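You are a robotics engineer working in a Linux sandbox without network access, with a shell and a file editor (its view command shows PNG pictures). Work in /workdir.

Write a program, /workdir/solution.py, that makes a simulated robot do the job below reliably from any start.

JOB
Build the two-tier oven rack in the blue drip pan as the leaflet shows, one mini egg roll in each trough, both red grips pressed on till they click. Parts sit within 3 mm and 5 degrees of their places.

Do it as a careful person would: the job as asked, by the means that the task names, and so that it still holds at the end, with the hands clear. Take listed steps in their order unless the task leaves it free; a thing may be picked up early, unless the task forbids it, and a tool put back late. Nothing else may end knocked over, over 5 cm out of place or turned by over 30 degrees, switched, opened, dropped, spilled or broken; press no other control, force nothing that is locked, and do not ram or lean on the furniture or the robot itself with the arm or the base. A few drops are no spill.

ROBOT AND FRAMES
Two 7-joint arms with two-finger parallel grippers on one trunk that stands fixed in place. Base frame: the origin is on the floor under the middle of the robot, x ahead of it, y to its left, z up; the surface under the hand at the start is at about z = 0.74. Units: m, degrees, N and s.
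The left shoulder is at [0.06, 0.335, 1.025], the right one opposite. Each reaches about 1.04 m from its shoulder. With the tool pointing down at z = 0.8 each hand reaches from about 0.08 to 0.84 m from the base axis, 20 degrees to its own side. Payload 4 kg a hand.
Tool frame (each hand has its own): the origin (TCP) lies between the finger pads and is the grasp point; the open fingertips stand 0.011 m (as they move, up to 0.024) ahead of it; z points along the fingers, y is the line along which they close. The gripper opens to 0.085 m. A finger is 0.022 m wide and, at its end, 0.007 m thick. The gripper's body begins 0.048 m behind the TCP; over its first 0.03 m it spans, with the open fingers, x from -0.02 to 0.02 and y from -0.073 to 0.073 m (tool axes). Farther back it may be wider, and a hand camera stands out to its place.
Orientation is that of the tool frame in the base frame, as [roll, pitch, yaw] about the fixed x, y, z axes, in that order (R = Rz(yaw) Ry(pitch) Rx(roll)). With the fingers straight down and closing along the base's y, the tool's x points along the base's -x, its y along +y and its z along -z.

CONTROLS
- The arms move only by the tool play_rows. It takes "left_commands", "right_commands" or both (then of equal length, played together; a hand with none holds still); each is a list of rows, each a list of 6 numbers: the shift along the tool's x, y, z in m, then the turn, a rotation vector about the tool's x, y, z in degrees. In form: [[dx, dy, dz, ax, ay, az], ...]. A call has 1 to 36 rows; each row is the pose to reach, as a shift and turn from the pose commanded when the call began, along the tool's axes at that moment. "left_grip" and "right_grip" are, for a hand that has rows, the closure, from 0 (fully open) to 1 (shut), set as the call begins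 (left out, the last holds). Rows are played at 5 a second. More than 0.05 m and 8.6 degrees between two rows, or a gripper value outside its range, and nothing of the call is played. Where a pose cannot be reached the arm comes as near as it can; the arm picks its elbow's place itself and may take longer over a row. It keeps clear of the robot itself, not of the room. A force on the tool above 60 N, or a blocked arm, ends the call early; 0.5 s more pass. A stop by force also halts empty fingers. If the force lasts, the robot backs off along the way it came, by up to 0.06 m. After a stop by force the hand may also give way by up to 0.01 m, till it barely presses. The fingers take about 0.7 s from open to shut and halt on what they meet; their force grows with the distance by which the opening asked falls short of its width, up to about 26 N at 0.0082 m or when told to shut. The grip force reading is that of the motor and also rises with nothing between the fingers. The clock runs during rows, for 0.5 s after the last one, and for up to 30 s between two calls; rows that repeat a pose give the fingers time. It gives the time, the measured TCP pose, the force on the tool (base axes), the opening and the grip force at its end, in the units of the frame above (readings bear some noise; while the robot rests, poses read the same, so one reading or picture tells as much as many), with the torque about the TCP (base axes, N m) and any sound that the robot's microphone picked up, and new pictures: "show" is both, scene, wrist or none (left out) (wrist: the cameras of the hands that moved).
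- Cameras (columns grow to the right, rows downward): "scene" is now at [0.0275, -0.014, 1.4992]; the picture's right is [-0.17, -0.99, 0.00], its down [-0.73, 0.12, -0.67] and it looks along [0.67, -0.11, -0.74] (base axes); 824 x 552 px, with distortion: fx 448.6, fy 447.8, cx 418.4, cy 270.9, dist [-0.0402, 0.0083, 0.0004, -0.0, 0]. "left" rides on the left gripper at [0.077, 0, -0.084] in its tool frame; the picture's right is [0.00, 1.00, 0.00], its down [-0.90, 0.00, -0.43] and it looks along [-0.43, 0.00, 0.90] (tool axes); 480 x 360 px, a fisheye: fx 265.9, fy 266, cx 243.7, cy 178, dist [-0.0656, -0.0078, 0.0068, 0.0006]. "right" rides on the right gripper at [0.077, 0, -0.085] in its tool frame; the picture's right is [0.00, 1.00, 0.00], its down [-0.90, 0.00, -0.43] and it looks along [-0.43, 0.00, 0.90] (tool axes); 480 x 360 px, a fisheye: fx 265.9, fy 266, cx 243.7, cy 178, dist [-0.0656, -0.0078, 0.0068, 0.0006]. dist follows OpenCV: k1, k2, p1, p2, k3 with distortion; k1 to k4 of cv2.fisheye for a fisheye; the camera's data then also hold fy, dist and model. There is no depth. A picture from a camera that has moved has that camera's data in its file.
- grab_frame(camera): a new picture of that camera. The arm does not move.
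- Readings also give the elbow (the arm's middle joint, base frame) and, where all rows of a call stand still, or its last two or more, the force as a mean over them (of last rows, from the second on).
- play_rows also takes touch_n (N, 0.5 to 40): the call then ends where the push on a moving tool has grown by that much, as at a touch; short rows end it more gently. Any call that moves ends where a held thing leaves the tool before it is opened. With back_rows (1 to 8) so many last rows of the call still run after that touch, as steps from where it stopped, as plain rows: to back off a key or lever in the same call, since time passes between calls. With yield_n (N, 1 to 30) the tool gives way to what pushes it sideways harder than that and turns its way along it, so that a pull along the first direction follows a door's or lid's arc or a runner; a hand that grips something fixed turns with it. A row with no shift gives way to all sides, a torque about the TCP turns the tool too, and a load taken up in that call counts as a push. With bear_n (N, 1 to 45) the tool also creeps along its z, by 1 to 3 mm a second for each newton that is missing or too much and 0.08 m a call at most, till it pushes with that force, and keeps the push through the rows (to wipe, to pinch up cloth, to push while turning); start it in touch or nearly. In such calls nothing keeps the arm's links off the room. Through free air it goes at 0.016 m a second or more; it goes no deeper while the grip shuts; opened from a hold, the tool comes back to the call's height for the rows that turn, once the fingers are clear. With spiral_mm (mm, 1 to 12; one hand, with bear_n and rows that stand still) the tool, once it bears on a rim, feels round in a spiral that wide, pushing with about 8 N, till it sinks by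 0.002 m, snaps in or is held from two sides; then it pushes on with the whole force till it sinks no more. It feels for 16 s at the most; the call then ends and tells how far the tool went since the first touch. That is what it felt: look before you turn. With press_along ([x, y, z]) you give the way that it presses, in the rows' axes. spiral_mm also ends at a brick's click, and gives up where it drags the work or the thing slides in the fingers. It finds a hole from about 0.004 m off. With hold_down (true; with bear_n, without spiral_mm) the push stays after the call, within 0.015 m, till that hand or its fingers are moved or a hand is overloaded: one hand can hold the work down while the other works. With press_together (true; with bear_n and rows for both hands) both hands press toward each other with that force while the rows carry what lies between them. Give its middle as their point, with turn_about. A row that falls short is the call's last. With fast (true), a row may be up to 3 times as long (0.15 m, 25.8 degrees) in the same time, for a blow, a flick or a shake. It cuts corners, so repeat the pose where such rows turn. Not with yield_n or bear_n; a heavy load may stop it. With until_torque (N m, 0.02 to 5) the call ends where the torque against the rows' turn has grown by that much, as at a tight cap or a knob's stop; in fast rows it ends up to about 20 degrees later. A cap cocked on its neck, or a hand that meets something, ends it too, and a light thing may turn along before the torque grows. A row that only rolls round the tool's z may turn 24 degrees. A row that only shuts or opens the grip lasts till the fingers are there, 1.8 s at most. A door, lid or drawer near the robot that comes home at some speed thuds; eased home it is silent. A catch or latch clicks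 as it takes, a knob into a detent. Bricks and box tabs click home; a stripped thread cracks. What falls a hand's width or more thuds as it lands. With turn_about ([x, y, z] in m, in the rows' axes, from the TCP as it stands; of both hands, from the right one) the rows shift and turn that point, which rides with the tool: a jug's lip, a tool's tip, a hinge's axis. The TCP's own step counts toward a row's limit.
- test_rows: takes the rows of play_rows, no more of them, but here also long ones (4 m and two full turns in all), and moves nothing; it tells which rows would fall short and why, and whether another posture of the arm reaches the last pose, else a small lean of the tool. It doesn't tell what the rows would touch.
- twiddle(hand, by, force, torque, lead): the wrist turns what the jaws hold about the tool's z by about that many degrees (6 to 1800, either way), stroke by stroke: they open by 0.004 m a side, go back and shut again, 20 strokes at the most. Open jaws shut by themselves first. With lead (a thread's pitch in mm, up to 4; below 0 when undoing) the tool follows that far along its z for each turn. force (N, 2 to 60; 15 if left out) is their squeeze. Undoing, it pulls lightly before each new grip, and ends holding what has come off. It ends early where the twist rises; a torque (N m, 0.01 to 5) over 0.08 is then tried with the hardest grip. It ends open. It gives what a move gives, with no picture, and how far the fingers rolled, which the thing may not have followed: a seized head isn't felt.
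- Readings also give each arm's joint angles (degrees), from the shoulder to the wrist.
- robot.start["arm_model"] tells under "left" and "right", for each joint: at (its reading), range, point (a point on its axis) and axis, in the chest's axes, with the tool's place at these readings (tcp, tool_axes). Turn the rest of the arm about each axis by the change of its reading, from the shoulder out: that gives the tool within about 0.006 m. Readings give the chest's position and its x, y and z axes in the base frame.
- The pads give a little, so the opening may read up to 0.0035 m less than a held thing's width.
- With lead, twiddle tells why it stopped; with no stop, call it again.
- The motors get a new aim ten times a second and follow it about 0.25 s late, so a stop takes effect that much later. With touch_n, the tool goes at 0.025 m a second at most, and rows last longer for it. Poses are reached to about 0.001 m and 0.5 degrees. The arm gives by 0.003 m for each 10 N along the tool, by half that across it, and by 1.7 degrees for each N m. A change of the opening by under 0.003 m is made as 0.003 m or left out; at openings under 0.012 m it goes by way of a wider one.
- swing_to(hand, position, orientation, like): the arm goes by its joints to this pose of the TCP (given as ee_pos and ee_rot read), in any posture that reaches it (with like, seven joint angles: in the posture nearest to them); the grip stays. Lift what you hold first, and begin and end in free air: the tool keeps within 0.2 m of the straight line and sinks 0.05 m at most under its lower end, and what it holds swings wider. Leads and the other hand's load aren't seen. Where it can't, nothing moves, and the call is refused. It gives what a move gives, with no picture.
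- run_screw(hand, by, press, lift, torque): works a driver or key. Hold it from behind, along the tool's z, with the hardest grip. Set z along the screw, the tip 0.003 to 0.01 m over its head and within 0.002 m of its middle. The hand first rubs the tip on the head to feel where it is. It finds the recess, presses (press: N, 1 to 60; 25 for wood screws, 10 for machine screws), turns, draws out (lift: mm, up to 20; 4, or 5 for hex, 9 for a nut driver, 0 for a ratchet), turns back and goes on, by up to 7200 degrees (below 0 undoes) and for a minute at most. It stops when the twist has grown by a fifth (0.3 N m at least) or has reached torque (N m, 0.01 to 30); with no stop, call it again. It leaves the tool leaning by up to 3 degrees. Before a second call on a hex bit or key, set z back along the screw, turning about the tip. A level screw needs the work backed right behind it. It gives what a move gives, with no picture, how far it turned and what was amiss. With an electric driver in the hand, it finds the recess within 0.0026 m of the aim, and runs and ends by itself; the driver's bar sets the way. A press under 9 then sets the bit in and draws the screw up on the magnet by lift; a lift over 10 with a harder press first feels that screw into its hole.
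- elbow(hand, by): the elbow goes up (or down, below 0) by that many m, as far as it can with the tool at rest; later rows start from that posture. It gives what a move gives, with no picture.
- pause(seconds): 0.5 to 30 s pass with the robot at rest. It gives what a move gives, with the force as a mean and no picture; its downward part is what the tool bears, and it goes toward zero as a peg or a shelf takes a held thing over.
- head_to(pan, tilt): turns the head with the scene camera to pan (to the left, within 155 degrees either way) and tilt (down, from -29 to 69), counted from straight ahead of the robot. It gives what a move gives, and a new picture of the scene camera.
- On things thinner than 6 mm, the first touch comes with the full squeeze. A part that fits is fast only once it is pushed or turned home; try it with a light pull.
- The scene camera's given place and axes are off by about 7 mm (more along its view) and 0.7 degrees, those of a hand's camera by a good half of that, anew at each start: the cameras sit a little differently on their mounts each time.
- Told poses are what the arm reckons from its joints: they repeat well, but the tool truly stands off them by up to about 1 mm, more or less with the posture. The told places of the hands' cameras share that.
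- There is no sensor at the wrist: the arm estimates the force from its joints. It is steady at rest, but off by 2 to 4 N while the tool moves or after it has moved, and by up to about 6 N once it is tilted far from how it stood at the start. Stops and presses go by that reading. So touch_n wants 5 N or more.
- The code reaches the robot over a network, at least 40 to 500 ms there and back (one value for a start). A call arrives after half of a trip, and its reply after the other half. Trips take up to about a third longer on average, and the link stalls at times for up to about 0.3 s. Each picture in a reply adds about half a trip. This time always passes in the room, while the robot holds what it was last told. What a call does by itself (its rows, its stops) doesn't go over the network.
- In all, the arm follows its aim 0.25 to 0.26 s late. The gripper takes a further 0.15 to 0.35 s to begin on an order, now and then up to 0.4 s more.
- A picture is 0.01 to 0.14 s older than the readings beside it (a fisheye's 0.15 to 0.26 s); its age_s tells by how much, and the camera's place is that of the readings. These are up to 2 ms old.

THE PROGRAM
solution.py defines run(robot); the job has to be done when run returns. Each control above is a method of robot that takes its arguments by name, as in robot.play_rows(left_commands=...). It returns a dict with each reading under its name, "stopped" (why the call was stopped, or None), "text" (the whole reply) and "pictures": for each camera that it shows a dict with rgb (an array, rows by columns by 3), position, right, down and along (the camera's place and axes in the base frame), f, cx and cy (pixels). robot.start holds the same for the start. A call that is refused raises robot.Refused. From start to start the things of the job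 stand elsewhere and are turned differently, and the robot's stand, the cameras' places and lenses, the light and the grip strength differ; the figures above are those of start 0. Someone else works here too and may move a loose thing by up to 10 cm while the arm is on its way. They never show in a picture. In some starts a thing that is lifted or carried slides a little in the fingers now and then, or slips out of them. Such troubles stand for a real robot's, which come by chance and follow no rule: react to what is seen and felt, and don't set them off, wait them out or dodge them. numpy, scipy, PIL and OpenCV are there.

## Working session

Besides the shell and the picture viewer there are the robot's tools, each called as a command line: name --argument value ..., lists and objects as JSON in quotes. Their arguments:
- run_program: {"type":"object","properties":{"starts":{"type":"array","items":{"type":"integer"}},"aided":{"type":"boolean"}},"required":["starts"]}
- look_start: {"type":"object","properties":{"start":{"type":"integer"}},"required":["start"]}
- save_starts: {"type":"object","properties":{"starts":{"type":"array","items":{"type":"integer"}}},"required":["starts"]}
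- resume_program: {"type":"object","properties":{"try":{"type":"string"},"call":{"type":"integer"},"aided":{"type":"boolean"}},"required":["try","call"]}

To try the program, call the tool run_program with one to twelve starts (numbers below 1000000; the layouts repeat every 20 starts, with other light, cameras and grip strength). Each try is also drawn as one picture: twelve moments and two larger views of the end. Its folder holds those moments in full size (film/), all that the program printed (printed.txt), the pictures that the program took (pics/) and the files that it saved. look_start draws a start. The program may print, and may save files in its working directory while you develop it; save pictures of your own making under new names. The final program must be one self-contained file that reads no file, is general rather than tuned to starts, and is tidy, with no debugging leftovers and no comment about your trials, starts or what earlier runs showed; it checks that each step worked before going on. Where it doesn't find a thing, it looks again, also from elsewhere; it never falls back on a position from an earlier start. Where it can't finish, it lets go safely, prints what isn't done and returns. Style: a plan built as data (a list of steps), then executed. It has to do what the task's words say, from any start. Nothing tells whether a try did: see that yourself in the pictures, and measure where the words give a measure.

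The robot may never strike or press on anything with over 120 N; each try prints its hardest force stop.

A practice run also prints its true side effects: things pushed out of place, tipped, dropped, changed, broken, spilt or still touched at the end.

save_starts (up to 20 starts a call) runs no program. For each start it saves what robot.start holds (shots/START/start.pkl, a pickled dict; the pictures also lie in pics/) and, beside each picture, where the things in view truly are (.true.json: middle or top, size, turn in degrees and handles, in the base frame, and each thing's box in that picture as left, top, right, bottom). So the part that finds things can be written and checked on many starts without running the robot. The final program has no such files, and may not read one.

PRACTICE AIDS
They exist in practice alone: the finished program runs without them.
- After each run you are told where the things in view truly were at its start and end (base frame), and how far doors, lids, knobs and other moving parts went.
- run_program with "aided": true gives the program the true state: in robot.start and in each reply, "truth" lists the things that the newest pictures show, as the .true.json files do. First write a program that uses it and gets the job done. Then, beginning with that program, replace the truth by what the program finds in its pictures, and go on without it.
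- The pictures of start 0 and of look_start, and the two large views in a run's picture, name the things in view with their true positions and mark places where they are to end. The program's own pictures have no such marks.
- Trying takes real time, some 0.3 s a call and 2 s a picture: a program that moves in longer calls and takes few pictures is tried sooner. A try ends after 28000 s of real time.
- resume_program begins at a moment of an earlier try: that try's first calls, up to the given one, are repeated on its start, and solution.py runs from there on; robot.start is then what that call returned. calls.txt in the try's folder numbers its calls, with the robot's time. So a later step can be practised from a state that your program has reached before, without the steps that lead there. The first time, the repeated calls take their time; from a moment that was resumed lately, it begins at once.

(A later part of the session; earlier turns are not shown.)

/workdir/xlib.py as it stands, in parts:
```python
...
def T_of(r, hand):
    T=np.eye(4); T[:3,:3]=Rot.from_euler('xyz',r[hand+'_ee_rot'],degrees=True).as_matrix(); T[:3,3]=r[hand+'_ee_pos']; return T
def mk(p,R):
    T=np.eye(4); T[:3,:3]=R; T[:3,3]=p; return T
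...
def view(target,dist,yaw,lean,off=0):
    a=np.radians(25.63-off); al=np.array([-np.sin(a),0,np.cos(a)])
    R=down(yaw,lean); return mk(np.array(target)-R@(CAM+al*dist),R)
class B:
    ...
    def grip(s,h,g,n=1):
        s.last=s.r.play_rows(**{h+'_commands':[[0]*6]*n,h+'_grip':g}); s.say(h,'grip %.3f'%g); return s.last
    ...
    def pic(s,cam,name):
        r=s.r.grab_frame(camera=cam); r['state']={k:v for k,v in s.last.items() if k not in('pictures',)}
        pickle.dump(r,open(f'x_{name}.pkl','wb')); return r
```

View /workdir/tmp/a.png

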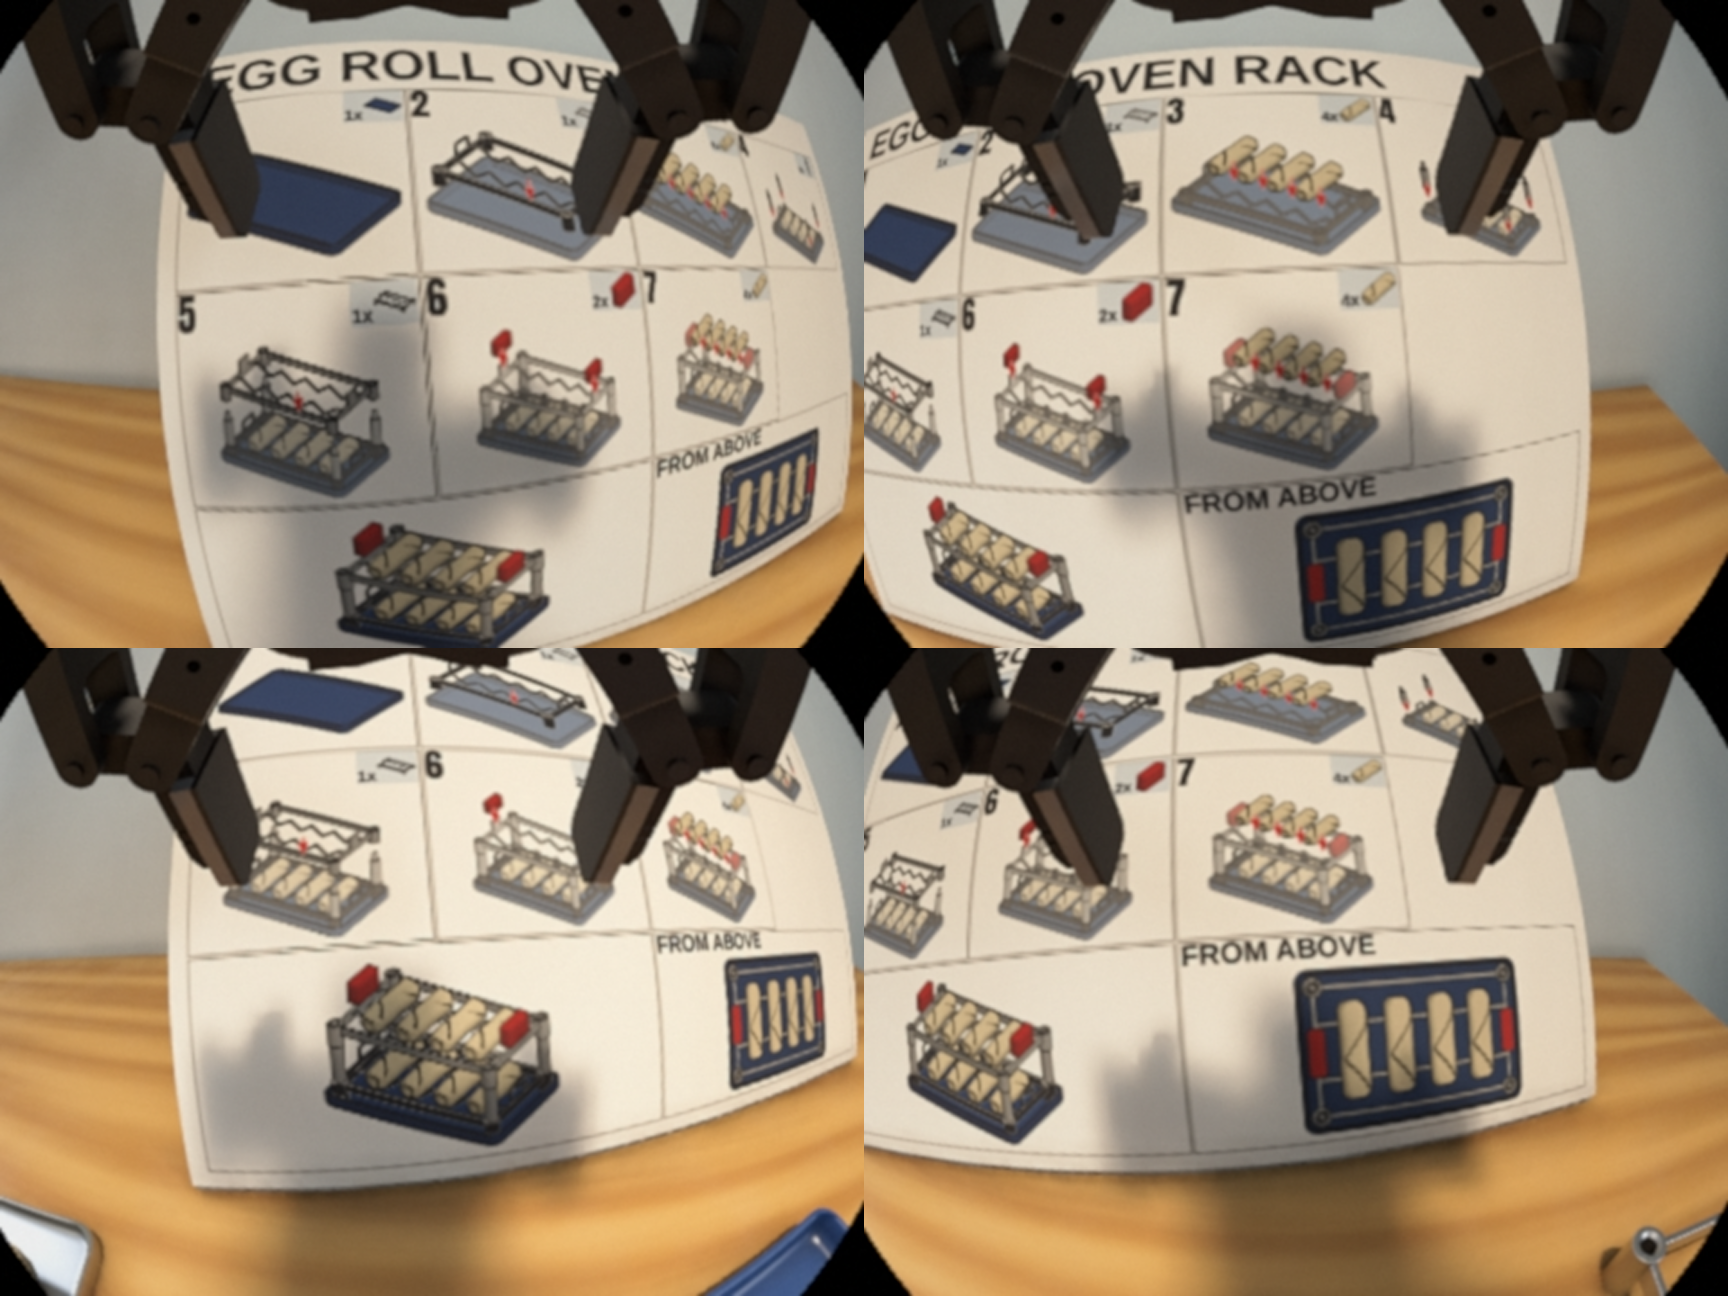

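View /workdir/tmp/b.png

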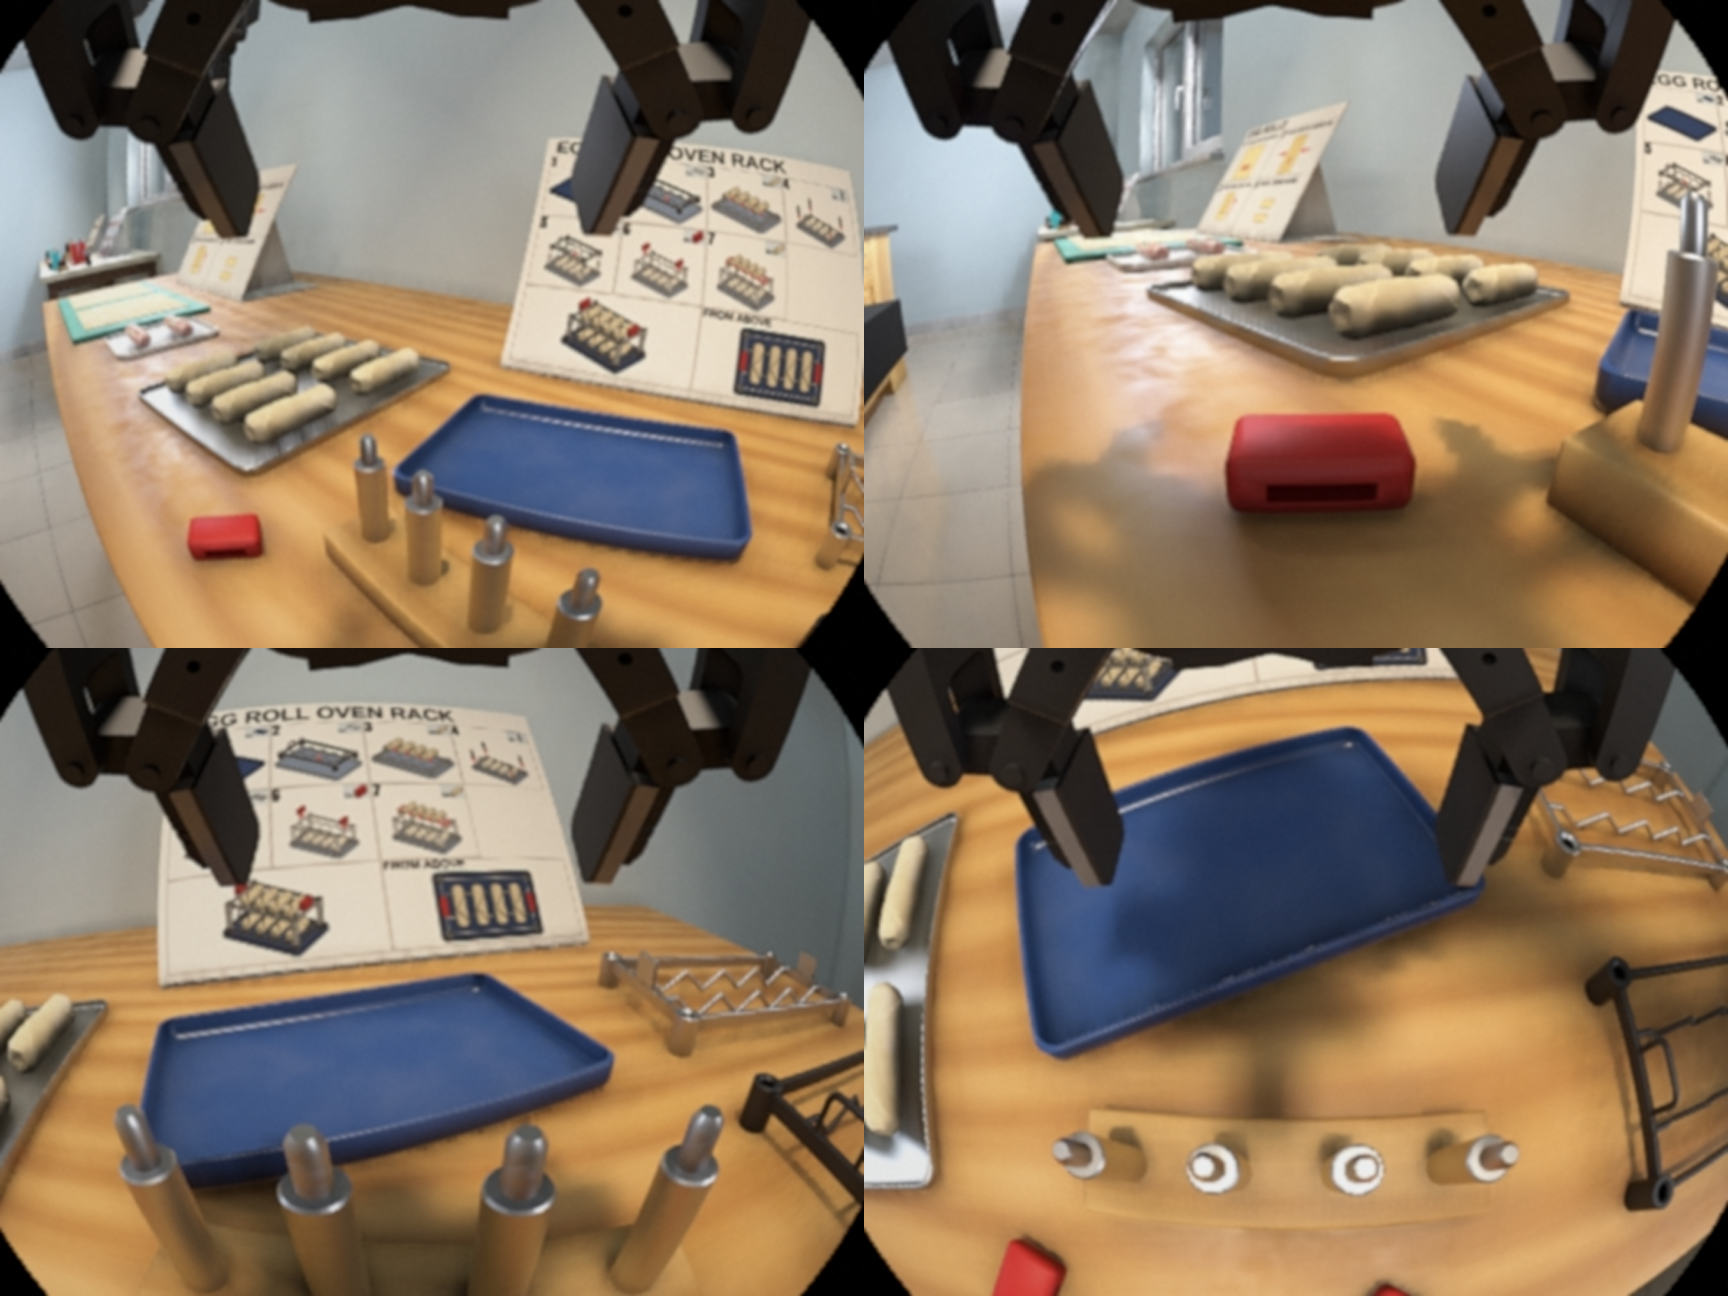

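View /workdir/tmp/c.png

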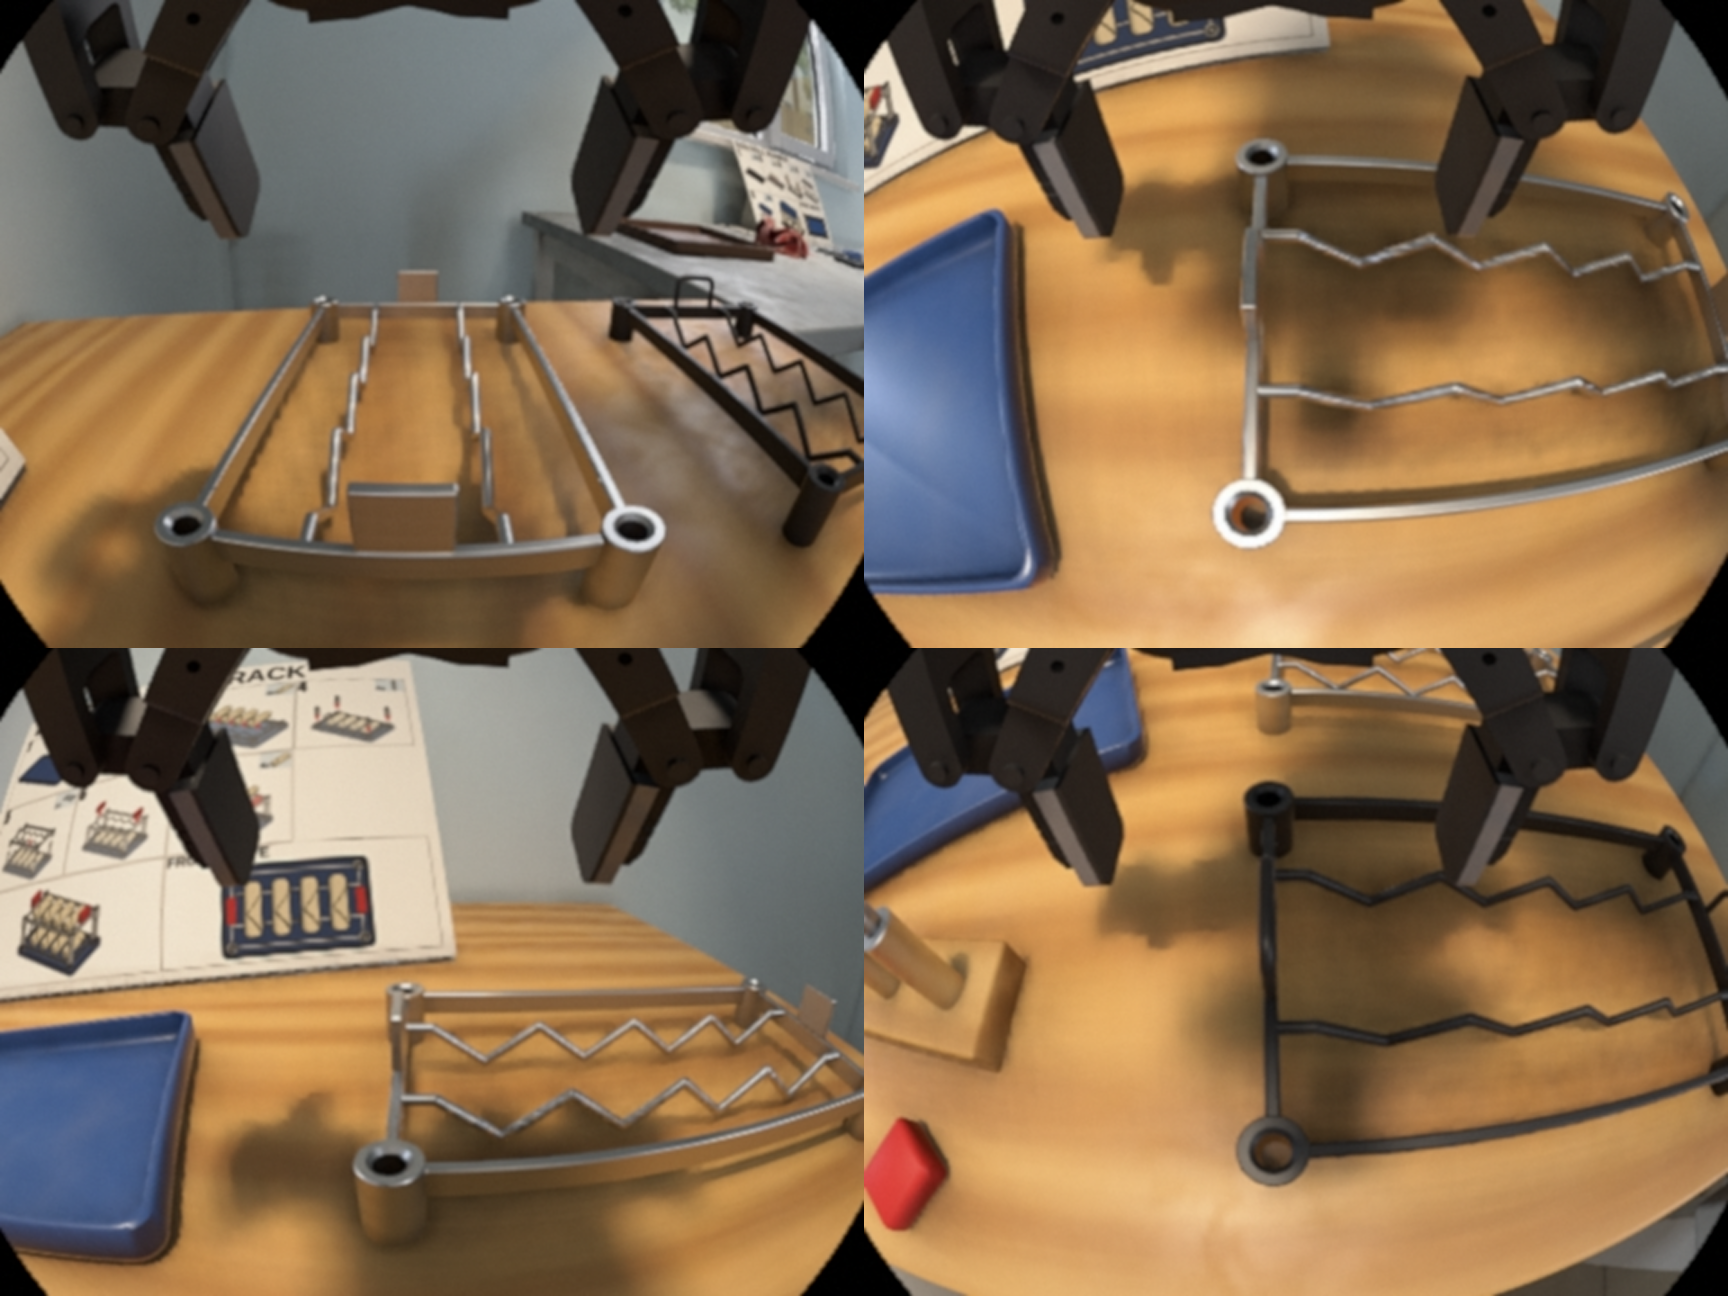

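```bash
cd /workdir; python3 - <<'E'
from xlib import *
import glob
for f in sorted(glob.glob('runs/003_start0/x_*.pkl'))[:8]:
    r=pickle.load(open(f,'rb')); p=r['pictures']['right']; T=T_of(r['state'],'right')
    C=mk(p['position'],np.c_[p['right'],p['down'],p['along']]); D=np.linalg.inv(T)@C
    print(f[-12:],(D[:3,3]*1000).round(2),Rot.from_matrix(D[:3,:3]).as_euler('xyz',degrees=True).round(2),p['age_s'])
for i in range(0,20,2):
    s=pickle.load(open(f'shots/{i}/start.pkl','rb')); o=[]
    for h in ['left','right']:
        p=s['pictures'][h];T=T_of(s,h)
        C=mk(p['position'],np.c_[p['right'],p['down'],p['along']]); D=np.linalg.inv(T)@C
        o+=[(D[:3,3]*1000).round(2),Rot.from_matrix(D[:3,:3]).as_euler('xyz',degrees=True).round(2),p['cx'],p['cy'],p['dist'][0]]
    print(i,*o)
ims=[cv2.imread(f'shots/{i}/pics/000_right.png') for i in range(12)]
cv2.imwrite('tmp/a.png',np.vstack([np.hstack(ims[i:i+4]) for i in range(0,12,4)]))
E
```

```text
x_black0.pkl [ 76.85   1.05 -83.92] [-25.45   0.01  90.08] 0.215
x_black1.pkl [ 76.52   0.13 -83.59] [-25.58  -0.04  90.04] 0.199
x_black2.pkl [ 76.12  -0.09 -83.93] [-25.62  -0.01  89.95] 0.208
/x_grip0.pkl [ 76.92  -0.68 -83.77] [-25.54  -0.04  89.99] 0.219
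/x_grip1.pkl [ 76.9   -1.39 -84.18] [-25.45  -0.04  89.93] 0.203
/x_grip2.pkl [ 76.91  -1.   -83.91] [-25.49  -0.07  89.95] 0.206
/x_leaf0.pkl [ 76.7   -0.21 -83.15] [-25.55   0.07  90.01] 0.209
/x_leaf1.pkl [ 76.32  -0.19 -82.97] [-25.54   0.02  89.98] 0.199
0 [ 77.2   -0.67 -84.  ] [-25.61  -0.05  90.01] 243.7 178.0 -0.0656 [ 75.85  -0.18 -84.23] [-25.53  -0.02  89.95] 243.7 178.0 -0.0656
2 [ 76.25  -0.05 -84.73] [-25.37  -0.02  89.91] 243.7 178.0 -0.0656 [ 76.75   0.4  -84.17] [-25.4    0.03  89.89] 243.7 178.0 -0.0656
4 [ 76.6   -0.17 -84.5 ] [-25.47   0.08  90.06] 243.7 178.0 -0.0656 [ 76.25   0.45 -84.23] [-25.51   0.03  89.96] 243.7 178.0 -0.0656
6 [ 76.6  -0.2 -84.3] [-25.48  -0.02  89.93] 243.7 178.0 -0.0656 [ 77.15   0.8  -83.93] [-25.41  -0.04  89.89] 243.7 178.0 -0.0656
8 [ 76.3   -0.27 -84.4 ] [-25.45  -0.07  90.06] 243.7 178.0 -0.0656 [ 75.54   0.46 -80.87] [-25.47  -0.02  90.05] 243.7 178.0 -0.0656
10 [ 76.5    0.57 -84.1 ] [-25.49  -0.01  89.93] 243.7 178.0 -0.0656 [ 77.85  -0.15 -84.04] [-25.4    0.03  89.97] 243.7 178.0 -0.0656
12 [ 77.1    0.15 -84.4 ] [-25.47  -0.02  89.95] 243.7 178.0 -0.0656 [ 77.15  -0.37 -84.03] [-25.46   0.01  90.07] 243.7 178.0 -0.0656
14 [ 76.6   0.  -84.2] [-25.5   -0.08  90.  ] 243.7 178.0 -0.0656 [ 77.35   0.7  -84.24] [-25.48  -0.07  89.98] 243.7 178.0 -0.0656
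16 [ 77.    -0.47 -84.5 ] [-25.56  -0.04  90.05] 243.7 178.0 -0.0656 [ 76.7   -0.47 -84.3 ] [-25.56  -0.04  90.05] 243.7 178.0 -0.0656
18 [ 76.9  -0.7 -84.2] [-25.45  -0.01  89.98] 243.7 178.0 -0.0656 [ 76.     0.19 -84.  ] [-25.43   0.08  90.04] 243.7 178.0 -0.0656
```

View /workdir/tmp/a.png

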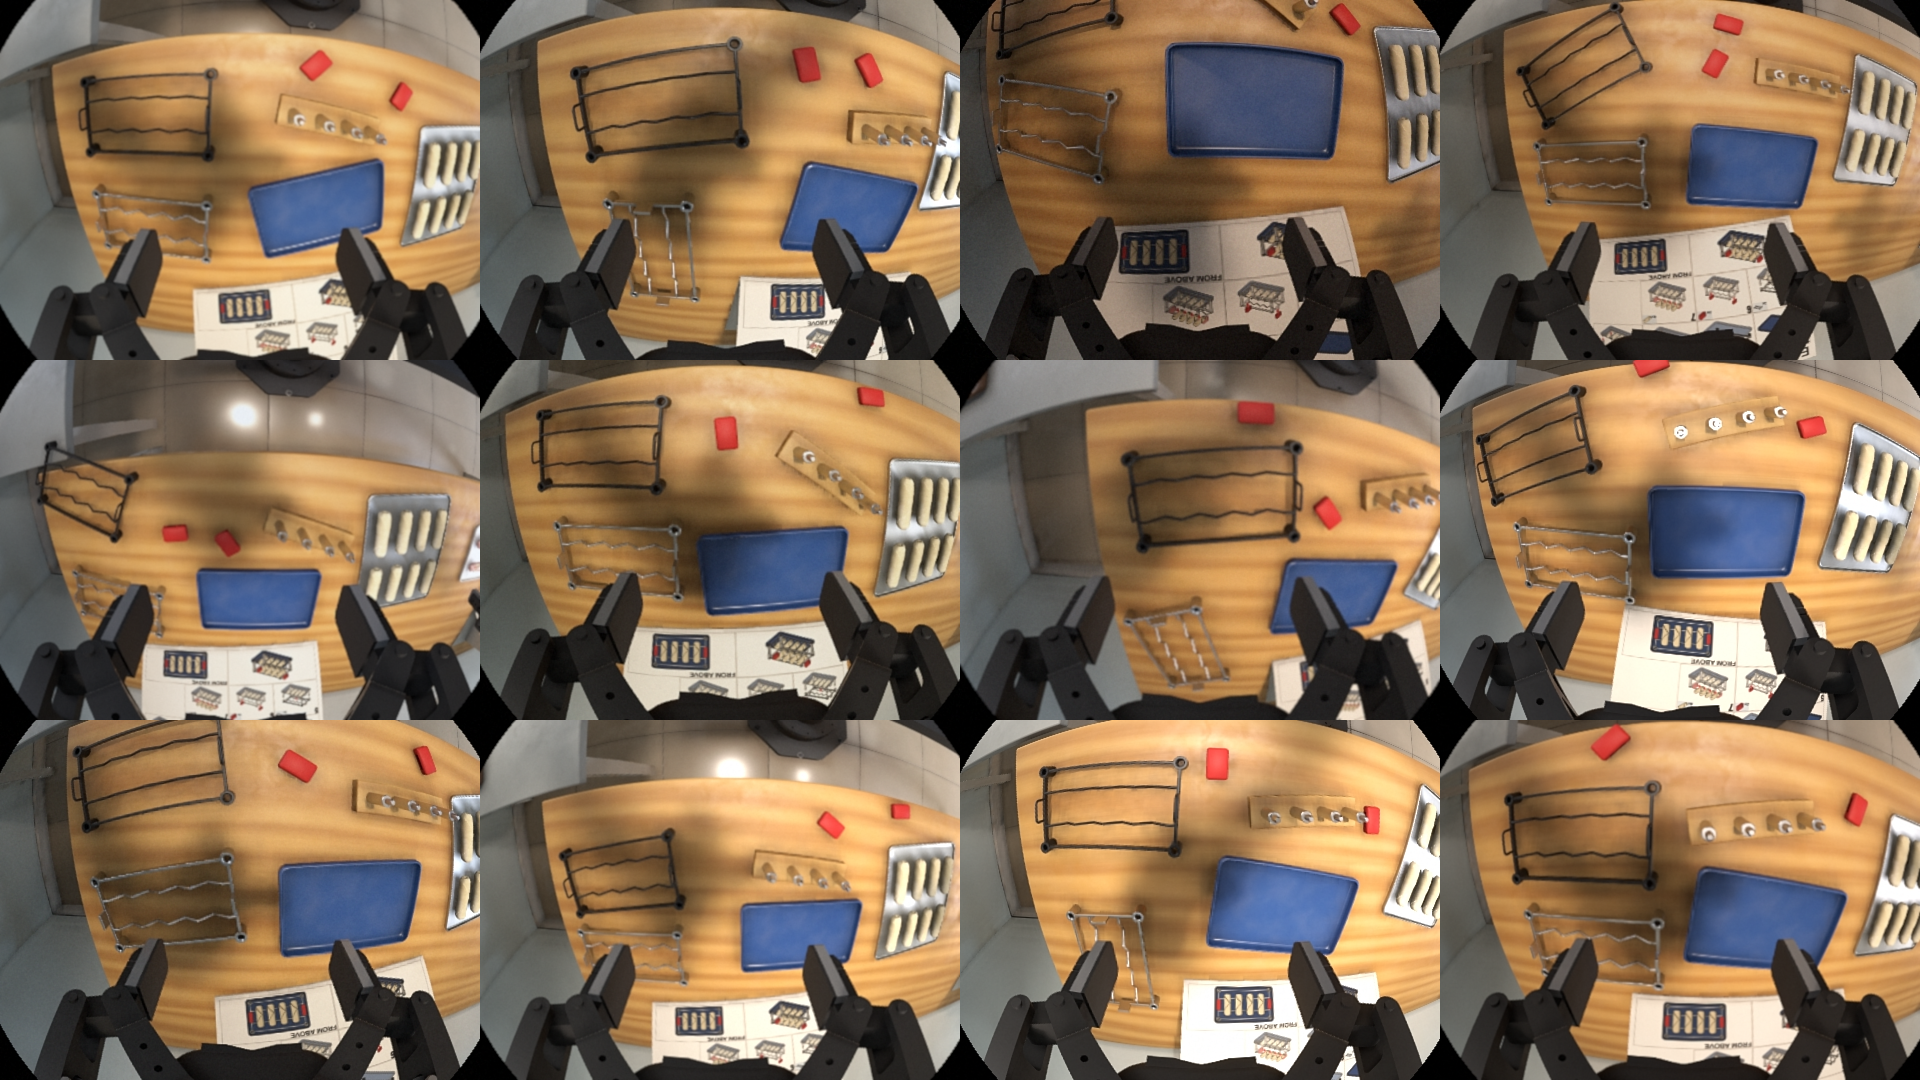

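```bash
cd /workdir; cat > solution.py <<'E'
import sys; sys.path.insert(0,'/workdir')
from xlib import *
def run(robot):
    b=B(robot); h='right'
    tr={t['name']:t for t in robot.start['truth']}
    c=np.array(tr['black lower rack']['centre']); 
    s=robot.start['pictures'][h]
    cmd=[T_of(robot.start,h)]
    def mv(T):
        D=np.linalg.inv(cmd[0])@T
        rv=Rot.from_matrix(D[:3,:3]).as_rotvec(degrees=True); d=D[:3,3]
        n=int(max(1,np.ceil(np.linalg.norm(d)/0.04),np.ceil(np.linalg.norm(rv)/8)))
        rows=[list(d*(i+1)/n)+list(rv*(i+1)/n) for i in range(n)]
        b.last=robot.play_rows(right_commands=rows+[rows[-1]]); cmd[0]=T
    k=0
    for yaw,lean,d in [(0,-20,.24),(0,0,.22),(0,20,.22),(45,0,.24),(80,-15,.24),(80,15,.24),(30,-10,.32),(-45,0,.24),(-90,-15,.26),(-90,15,.24),(-45,-20,.22),(0,-10,.18)]:
        T=view(c,d,yaw,lean,10); mv(T)
        r=robot.grab_frame(camera=h); r['state']=b.last; r['cmd']=T; pickle.dump(r,open(f'x_cal{k:02d}.pkl','wb')); k+=1
        p=r['pictures'][h]; C=mk(p['position'],np.c_[p['right'],p['down'],p['along']])
        E=np.linalg.inv(T)@T_of(b.last,h); D=np.linalg.inv(T)@C
        b.last=robot.pause(seconds=0.5); E2=np.linalg.inv(T)@T_of(b.last,h)
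        print(k,'ee',(E[:3,3]*1000).round(1),(E2[:3,3]*1000).round(1),Rot.from_matrix(E[:3,:3]).as_rotvec(degrees=True).round(2),'cam',(D[:3,3]*1000).round(1),Rot.from_matrix(D[:3,:3]).as_euler('xyz',degrees=True).round(2))
    mv(view(np.array(tr['blue drip pan']['centre'])+[-0.05,0,0],0.24,0,-15,0))
    for g in [0.2,0.4,0.6,0.8,1.0,0]:
        b.grip(h,g); b.pic(h,'g%02d'%(g*10))
    print(b.last['text'])
E
```

```text
(no output)
```

run_program --starts '[0,5,8]' --aided true

```text
start 0: the program ran to its end; ended at 60 s after 49 calls; force stops 0; side effects: none; picture: runs/004_start0/film.png
truly, at the start (base frame, m): blue drip pan middle [0.626, -0.146, 0.749], turned -76.0 degrees; black lower rack middle [0.457, -0.426, 0.763], turned -94.0 degrees; silver upper rack middle [0.653, -0.443, 0.762], turned -95.0 degrees; rack leg middle [0.479, -0.093, 0.783], turned -99.0 degrees; rack leg middle [0.473, -0.132, 0.783], turned -99.0 degrees; rack leg middle [0.466, -0.172, 0.783], turned -99.0 degrees; rack leg middle [0.459, -0.211, 0.783], turned -99.0 degrees; mini egg roll middle [0.518, 0.224, 0.757], turned 7.0 degrees; mini egg roll middle [0.524, 0.172, 0.757], turned 7.0 degrees; mini egg roll middle [0.53, 0.121, 0.757], turned 7.0 degrees; mini egg roll middle [0.536, 0.069, 0.757], turned 7.0 degrees; mini egg roll middle [0.637, 0.238, 0.757], turned 7.0 degrees; mini egg roll middle [0.643, 0.186, 0.757], turned 7.0 degrees; mini egg roll middle [0.649, 0.134, 0.757], turned 7.0 degrees; mini egg roll middle [0.655, 0.083, 0.757], turned 7.0 degrees; red grip middle [0.39, -0.178, 0.748], turned 45.0 degrees
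truly, at the end (base frame, m): blue drip pan middle [0.626, -0.146, 0.749], turned -76.0 degrees; black lower rack middle [0.457, -0.426, 0.763], turned -94.0 degrees; silver upper rack middle [0.653, -0.443, 0.762], turned -95.0 degrees; rack leg middle [0.479, -0.093, 0.783], turned -99.0 degrees; rack leg middle [0.473, -0.132, 0.783], turned -99.0 degrees; rack leg middle [0.466, -0.172, 0.783], turned -99.0 degrees; rack leg middle [0.459, -0.211, 0.783], turned -99.0 degrees; mini egg roll middle [0.518, 0.224, 0.757], turned 7.0 degrees; mini egg roll middle [0.524, 0.172, 0.757], turned 7.0 degrees; mini egg roll middle [0.53, 0.121, 0.757], turned 7.0 degrees; mini egg roll middle [0.536, 0.069, 0.757], turned 7.0 degrees; mini egg roll middle [0.637, 0.238, 0.757], turned 7.0 degrees; mini egg roll middle [0.643, 0.186, 0.757], turned 7.0 degrees; mini egg roll middle [0.649, 0.134, 0.757], turned 7.0 degrees; mini egg roll middle [0.655, 0.083, 0.757], turned 7.0 degrees; red grip middle [0.39, -0.178, 0.748], turned 45.0 degrees
[0.  0.1 0. ] cam [ 75.9  -0.1 -84.1] [-25.46  -0.01  90.01]
4 ee [ 0.2 -0.5  0.4] [ 0.5 -0.6  0.3] [-0.2 -0.  -0. ] cam [ 76.8  -1.6 -83.7] [-25.55   0.06  89.99]
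5 ee [23.4 -2.4  1.9] [23.5 -2.4  1.8] [-2.5  -8.73 21.17] cam [107.3  23.1 -70. ] [-33.59   3.99 110.99]
6 ee [-42.2   2.4  14.2] [-42.4   2.3  14.2] [ 3.77 17.36 21.34] cam [  0.4  30.3 -87.1] [ -9.14  -6.89 110.54]
7 ee [-52.1  29.4   9.8] [-51.9  29.2  10.1] [ 8.06 12.59 23.45] cam [ -4.3  67.7 -85.4] [-14.9  -10.38 112.56]
8 ee [19.3 34.8  7.8] [19.2 35.   7.9] [15.19 -8.44 21.73] cam [ 96.9  85.8 -57.7] [-36.85 -13.05 113.15]
9 ee [48.6 -1.8  9.2] [48.8 -1.3  9.4] [ -1.05 -16.91  22.16] cam [140.6  31.6 -49.7] [-41.8    4.26 111.65]
10 ee [40.8 23.7  7.7] [41.  23.5  7.7] [ 10.17 -16.82  19.66] cam [131.4  66.3 -47.3] [-43.72  -6.91 111.  ]
11 ee [19.8  9.3  4.9] [19.8  9.4  4.7] [ 6.74 -8.51 25.72] cam [ 97.4  54.7 -64.8] [-35.3   -4.54 116.21]
12 ee [-4.3  7.7  8.1] [-4.3  7.6  7.9] [12.79  4.9  24.46] cam [ 53.4  56.4 -76.3] [-23.55 -13.4  114.37]
grip 0.200 [0.663, -0.2175, 0.793] F [-1.3, -1.7, 2.4] M [0.2, -0.34, -0.08] gap 0.068 0.0 None []
grip 0.400 [0.663, -0.2175, 0.793] F [-1.4, -1.6, 2.3] M [0.2, -0.34, -0.07] gap 0.0512 0.1 None []
grip 0.600 [0.663, -0.2175, 0.793] F [-1.3, -1.7, 2.2] M [0.2, -0.33, -0.08] gap 0.034 0.0 None []
grip 0.800 [0.663, -0.2175, 0.793] F [-1.3, -1.7, 2.2] M [0.2, -0.33, -0.09] gap 0.0172 0.1 None []
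grip 1.000 [0.663, -0.2175, 0.793] F [-1.4, -1.7, 2.2] M [0.2, -0.34, -0.08] gap 0.0 19.8 None []
grip 0.000 [0.663, -0.2175, 0.793] F [-1.3, -1.7, 2.2] M [0.2, -0.33, -0.08] gap 0.0852 0.0 None []
clock: 59.6
left_ee_pos: [0.514, 0.1756, 1.0322]
left_ee_rot: [-179.9, 0.0, -179.9]
left_ft_force: [0.5, -0.1, -0.4]
left_mean force: [0.45, 0.02, -0.44]
left_ft_torque: [0.11, 0.01, -0.04]
left_finger_gap: 0.0852
left_gripper_force: 0.0
left_joint angles: [-2.8, 28.2, -35.2, 77.3, 16.1, 79.4, 147.8]
left_elbow: [0.2549, 0.346, 1.397]
right_ee_pos: [0.663, -0.2175, 0.793]
right_ee_rot: [-162.2, -15.1, 153.3]
right_ft_force: [-1.3, -1.7, 2.2]
right_mean force: [-1.32, -1.69, 2.22]
right_ft_torque: [0.2, -0.33, -0.08]
right_finger_gap: 0.0852
right_gripper_force: 0.0
right_joint angles: [11.5, 85.4, -51.3, 4.9, 55.1, 114.5, 141.3]
right_elbow: [0.4722, -0.254, 1.0638]
right joints allow a turn about the tool's z of: [310.0, -30.0]
chest position: [0.0, -0.0001, 1.0248]
chest axes: [[1.0, 0.0, 0.0], [0.0, 1.0, 0.0], [0.0, 0.0, 1.0]]
head pan, tilt: [-9.5, 47.6]

start 5: the program ran to its end; ended at 48 s after 49 calls; force stops 0; side effects: none; picture: runs/004_start5/film.png
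truly, at the start (base frame, m): blue drip pan middle [0.653, -0.139, 0.749], turned -86.0 degrees; black lower rack middle [0.446, -0.402, 0.763], turned -95.0 degrees; silver upper rack middle [0.626, -0.39, 0.762], turned -93.0 degrees; rack leg middle [0.522, -0.019, 0.783], turned -119.0 degrees; rack leg middle [0.502, -0.054, 0.783], turned -119.0 degrees; rack leg middle [0.483, -0.089, 0.783], turned -119.0 degrees; rack leg middle [0.463, -0.124, 0.783], turned -119.0 degrees; mini egg roll middle [0.504, 0.233, 0.757], turned 8.0 degrees; mini egg roll middle [0.511, 0.182, 0.757], turned 8.0 degrees; mini egg roll middle [0.518, 0.13, 0.757], turned 8.0 degrees; mini egg roll middle [0.525, 0.079, 0.757], turned 8.0 degrees; mini egg roll middle [0.623, 0.249, 0.757], turned 8.0 degrees; mini egg roll middle [0.63, 0.198, 0.757], turned 8.0 degrees; mini egg roll middle [0.637, 0.146, 0.757], turned 8.0 degrees; mini egg roll middle [0.644, 0.095, 0.757], turned 8.0 degrees; red grip middle [0.365, -0.006, 0.748], turned -172.0 degrees
truly, at the end (base frame, m): blue drip pan middle [0.653, -0.139, 0.749], turned -86.0 degrees; black lower rack middle [0.446, -0.402, 0.763], turned -95.0 degrees; silver upper rack middle [0.626, -0.39, 0.762], turned -93.0 degrees; rack leg middle [0.522, -0.019, 0.783], turned -119.0 degrees; rack leg middle [0.502, -0.054, 0.783], turned -119.0 degrees; rack leg middle [0.483, -0.089, 0.783], turned -119.0 degrees; rack leg middle [0.463, -0.124, 0.783], turned -119.0 degrees; mini egg roll middle [0.504, 0.233, 0.757], turned 8.0 degrees; mini egg roll middle [0.511, 0.182, 0.757], turned 8.0 degrees; mini egg roll middle [0.518, 0.13, 0.757], turned 8.0 degrees; mini egg roll middle [0.525, 0.079, 0.757], turned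 8.0 degrees; mini egg roll middle [0.623, 0.249, 0.757], turned 8.0 degrees; mini egg roll middle [0.63, 0.198, 0.757], turned 8.0 degrees; mini egg roll middle [0.637, 0.146, 0.757], turned 8.0 degrees; mini egg roll middle [0.644, 0.095, 0.757], turned 8.0 degrees; red grip middle [0.365, -0.006, 0.748], turned -172.0 degrees
 [0.4 0.  0.3] [ 0.07 -0.    0.19] cam [ 78.6  -0.8 -84.2] [-25.37  -0.04  90.19]
4 ee [-0.   0.1 -0.1] [0.2 0.1 0.1] [ 0.1 -0.1 -0.1] cam [ 78.1   0.1 -83.7] [-25.56  -0.02  90.01]
5 ee [15.7 -1.7  1. ] [15.7 -1.5  1.4] [-1.82 -6.02 14.36] cam [ 99.7  16.5 -74.4] [-31.18   2.59 104.26]
6 ee [-49.5   2.5  16.8] [-49.5   2.5  16.7] [ 2.84 20.29 14.44] cam [ -8.   23.1 -88. ] [ -5.65  -5.16 103.73]
7 ee [-56.9  44.4  13.8] [-56.9  44.4  14. ] [12.11 13.87 17.01] cam [ -7.   82.4 -81. ] [-13.34 -13.86 105.66]
8 ee [26.  40.8 10.1] [25.9 40.9 10.4] [ 17.58 -10.75  14.47] cam [111.7  83.2 -51.4] [-38.68 -15.9  106.46]
9 ee [55.6  2.6 11.5] [55.8  2.7 11.8] [  0.67 -19.72  15.37] cam [153.   26.7 -41.7] [-45.05   1.85 105.18]
10 ee [49.8 18.4  9. ] [49.7 18.4  8.9] [  8.19 -20.05  12.8 ] cam [147.3  47.4 -41.2] [-46.38  -5.76 104.01]
11 ee [22.5 19.9  6.3] [22.9 19.8  6. ] [ 11.16 -10.66  20.01] cam [106.1  62.5 -58.2] [-37.89  -9.08 111.12]
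12 ee [-5.2 17.1  9.9] [-5.2 16.9  9.6] [16.96  4.91 17.54] cam [ 57.8  63.5 -72.8] [-23.12 -17.4  107.4 ]
grip 0.200 [0.652, -0.194, 0.7817] F [1.7, 0.8, 2.1] M [0.05, 0.1, 0.13] gap 0.0684 0.1 None []
grip 0.400 [0.652, -0.194, 0.7817] F [1.7, 0.7, 2.1] M [0.04, 0.09, 0.13] gap 0.0511 0.1 None []
grip 0.600 [0.652, -0.194, 0.7817] F [1.7, 0.7, 2.0] M [0.05, 0.09, 0.13] gap 0.0346 0.2 None []
grip 0.800 [0.652, -0.194, 0.7817] F [1.6, 0.8, 2.0] M [0.04, 0.08, 0.14] gap 0.0173 0.1 None []
grip 1.000 [0.652, -0.194, 0.7817] F [1.7, 0.7, 2.0] M [0.04, 0.1, 0.13] gap 0.0 24.2 None []
grip 0.000 [0.652, -0.194, 0.7817] F [1.7, 0.8, 2.0] M [0.03, 0.09, 0.13] gap 0.0853 0.0 None []
clock: 48.0
left_ee_pos: [0.5259, 0.2582, 1.016]
left_ee_rot: [180.0, 0.0, -180.0]
left_ft_force: [-0.5, -1.4, -1.2]
left_mean force: [-0.55, -1.41, -1.28]
left_ft_torque: [0.32, 0.05, 0.06]
left_finger_gap: 0.0853
left_gripper_force: 0.1
left_joint angles: [-19.3, 30.6, -46.2, 80.9, 22.0, 77.8, 152.4]
left_elbow: [0.2562, 0.4059, 1.389]
right_ee_pos: [0.652, -0.194, 0.7817]
right_ee_rot: [-159.0, -15.3, 159.8]
right_ft_force: [1.7, 0.8, 2.0]
right_mean force: [1.67, 0.77, 2.06]
right_ft_torque: [0.03, 0.09, 0.13]
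right_finger_gap: 0.0853
right_gripper_force: 0.0
right_joint angles: [16.0, 86.9, -48.1, 3.6, 55.9, 115.3, 145.8]
right_elbow: [0.4661, -0.221, 1.052]
right joints allow a turn about the tool's z of: [320.0, -30.0]
chest position: [0.0, 0.0, 1.0247]
chest axes: [[1.0, 0.0, 0.0], [0.0, 1.0, 0.0], [0.0, 0.0, 1.0]]
head pan, tilt: [-21.1, 61.6]

start 8: the program ran to its end; ended at 71 s after 49 calls; force stops 0; side effects: none; picture: runs/004_start8/film.png
truly, at the start (base frame, m): blue drip pan middle [0.645, -0.128, 0.749], turned -85.0 degrees; black lower rack middle [0.447, -0.421, 0.763], turned -83.0 degrees; silver upper rack middle [0.642, -0.406, 0.762], turned -81.0 degrees; rack leg middle [0.476, -0.012, 0.783], turned -88.0 degrees; rack leg middle [0.477, -0.052, 0.783], turned -88.0 degrees; rack leg middle [0.479, -0.092, 0.783], turned -88.0 degrees; rack leg middle [0.48, -0.132, 0.783], turned -88.0 degrees; mini egg roll middle [0.466, 0.241, 0.757], turned 15.0 degrees; mini egg roll middle [0.479, 0.191, 0.757], turned 15.0 degrees; mini egg roll middle [0.493, 0.141, 0.757], turned 15.0 degrees; mini egg roll middle [0.507, 0.091, 0.757], turned 15.0 degrees; mini egg roll middle [0.582, 0.273, 0.757], turned 15.0 degrees; mini egg roll middle [0.595, 0.222, 0.757], turned 15.0 degrees; mini egg roll middle [0.609, 0.172, 0.757], turned 15.0 degrees; mini egg roll middle [0.622, 0.122, 0.757], turned 15.0 degrees; red grip middle [0.4, -0.026, 0.748], turned -61.0 degrees
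truly, at the end (base frame, m): blue drip pan middle [0.645, -0.128, 0.749], turned -85.0 degrees; black lower rack middle [0.447, -0.421, 0.763], turned -83.0 degrees; silver upper rack middle [0.642, -0.406, 0.762], turned -81.0 degrees; rack leg middle [0.476, -0.012, 0.783], turned -88.0 degrees; rack leg middle [0.477, -0.052, 0.783], turned -88.0 degrees; rack leg middle [0.479, -0.092, 0.783], turned -88.0 degrees; rack leg middle [0.48, -0.132, 0.783], turned -88.0 degrees; mini egg roll middle [0.466, 0.241, 0.757], turned 15.0 degrees; mini egg roll middle [0.479, 0.191, 0.757], turned 15.0 degrees; mini egg roll middle [0.493, 0.141, 0.757], turned 15.0 degrees; mini egg roll middle [0.507, 0.091, 0.757], turned 15.0 degrees; mini egg roll middle [0.582, 0.273, 0.757], turned 15.0 degrees; mini egg roll middle [0.595, 0.222, 0.757], turned 15.0 degrees; mini egg roll middle [0.609, 0.172, 0.757], turned 15.0 degrees; mini egg roll middle [0.622, 0.122, 0.757], turned 15.0 degrees; red grip middle [0.4, -0.026, 0.748], turned -61.0 degrees
7 0.   0.19] cam [ 75.8   1.4 -81.3] [-25.38  -0.23  90.14]
4 ee [0.3 0.3 0.2] [0.5 0.1 0.1] [ 0.1 -0.2  0. ] cam [ 75.6   1.1 -80.6] [-25.58  -0.14  90.1 ]
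5 ee [19.4 -1.6  1.4] [19.6 -1.5  1.3] [-2.14 -7.42 17.96] cam [100.4  20.5 -70.1] [-32.3    3.28 107.78]
6 ee [-46.8   2.7  16.1] [-46.8   2.6  16.1] [ 3.36 18.9  17.93] cam [ -6.4  26.8 -83.6] [ -7.24  -6.11 107.16]
7 ee [-55.   37.9  11.7] [-54.7  37.8  11.9] [10.3  13.05 20.5 ] cam [ -6.8  76.8 -79.9] [-14.41 -12.35 109.44]
8 ee [23.8 38.2  8.7] [23.8 38.2  8.8] [ 16.3  -10.06  18.62] cam [104.9  84.9 -51.4] [-38.21 -14.32 110.34]
9 ee [52.8 -0.1 10.1] [52.9  0.1 10.3] [ -0.39 -18.28  19.03] cam [145.8  28.  -43.5] [-43.46   3.26 108.64]
10 ee [46.1 20.7  8.5] [46.1 20.6  8.8] [  9.07 -18.21  16.66] cam [138.4  56.1 -42.6] [-44.88  -6.21 107.85]
11 ee [21.9 14.3  6.1] [22.  14.5  6.1] [ 8.9  -9.64 23.02] cam [101.8  58.2 -58. ] [-36.84  -6.74 113.82]
12 ee [-4.5 12.3  9.5] [-4.5 12.1  9.3] [14.8  4.7 21.4] cam [ 55.2  60.  -71. ] [-23.56 -15.31 111.39]
grip 0.200 [0.6597, -0.2073, 0.7835] F [0.7, -1.5, 1.4] M [0.19, 0.11, -0.11] gap 0.0684 0.1 None []
grip 0.400 [0.6597, -0.2073, 0.7834] F [0.7, -1.7, 1.5] M [0.19, 0.1, -0.1] gap 0.0512 0.3 None []
grip 0.600 [0.6597, -0.2073, 0.7834] F [0.7, -1.6, 1.5] M [0.18, 0.11, -0.11] gap 0.0344 0.0 None []
grip 0.800 [0.6597, -0.2073, 0.7834] F [0.6, -1.6, 1.4] M [0.19, 0.09, -0.12] gap 0.0172 0.1 None []
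grip 1.000 [0.6597, -0.2073, 0.7834] F [0.8, -1.6, 1.4] M [0.2, 0.12, -0.11] gap 0.0 22.1 None []
grip 0.000 [0.6597, -0.2073, 0.7834] F [0.7, -1.8, 1.4] M [0.22, 0.11, -0.11] gap 0.0852 0.1 None []
clock: 70.3
left_ee_pos: [0.4375, 0.1426, 1.0714]
left_ee_rot: [-180.0, 0.0, -179.9]
left_ft_force: [0.7, -1.3, -0.5]
left_mean force: [0.61, -1.3, -0.55]
left_ft_torque: [0.13, -0.02, -0.08]
left_finger_gap: 0.0852
left_gripper_force: 0.0
left_joint angles: [4.2, 18.0, -30.8, 83.0, 9.2, 81.5, 144.8]
left_elbow: [0.187, 0.3269, 1.4261]
right_ee_pos: [0.6597, -0.2073, 0.7834]
right_ee_rot: [-160.6, -14.8, 156.6]
right_ft_force: [0.7, -1.8, 1.4]
right_mean force: [0.69, -1.65, 1.44]
right_ft_torque: [0.22, 0.11, -0.11]
right_finger_gap: 0.0852
right_gripper_force: 0.1
right_joint angles: [13.8, 86.5, -50.2, 4.0, 56.3, 114.4, 143.7]
right_elbow: [0.469, -0.2378, 1.0559]
right joints allow a turn about the tool's z of: [320.0, -30.0]
chest position: [0.0, -0.0001, 1.0248]
chest axes: [[1.0, 0.0, 0.0], [0.0, 1.0, 0.0], [0.0, 0.0, 1.0]]
head pan, tilt: [-23.0, 60.0]
```

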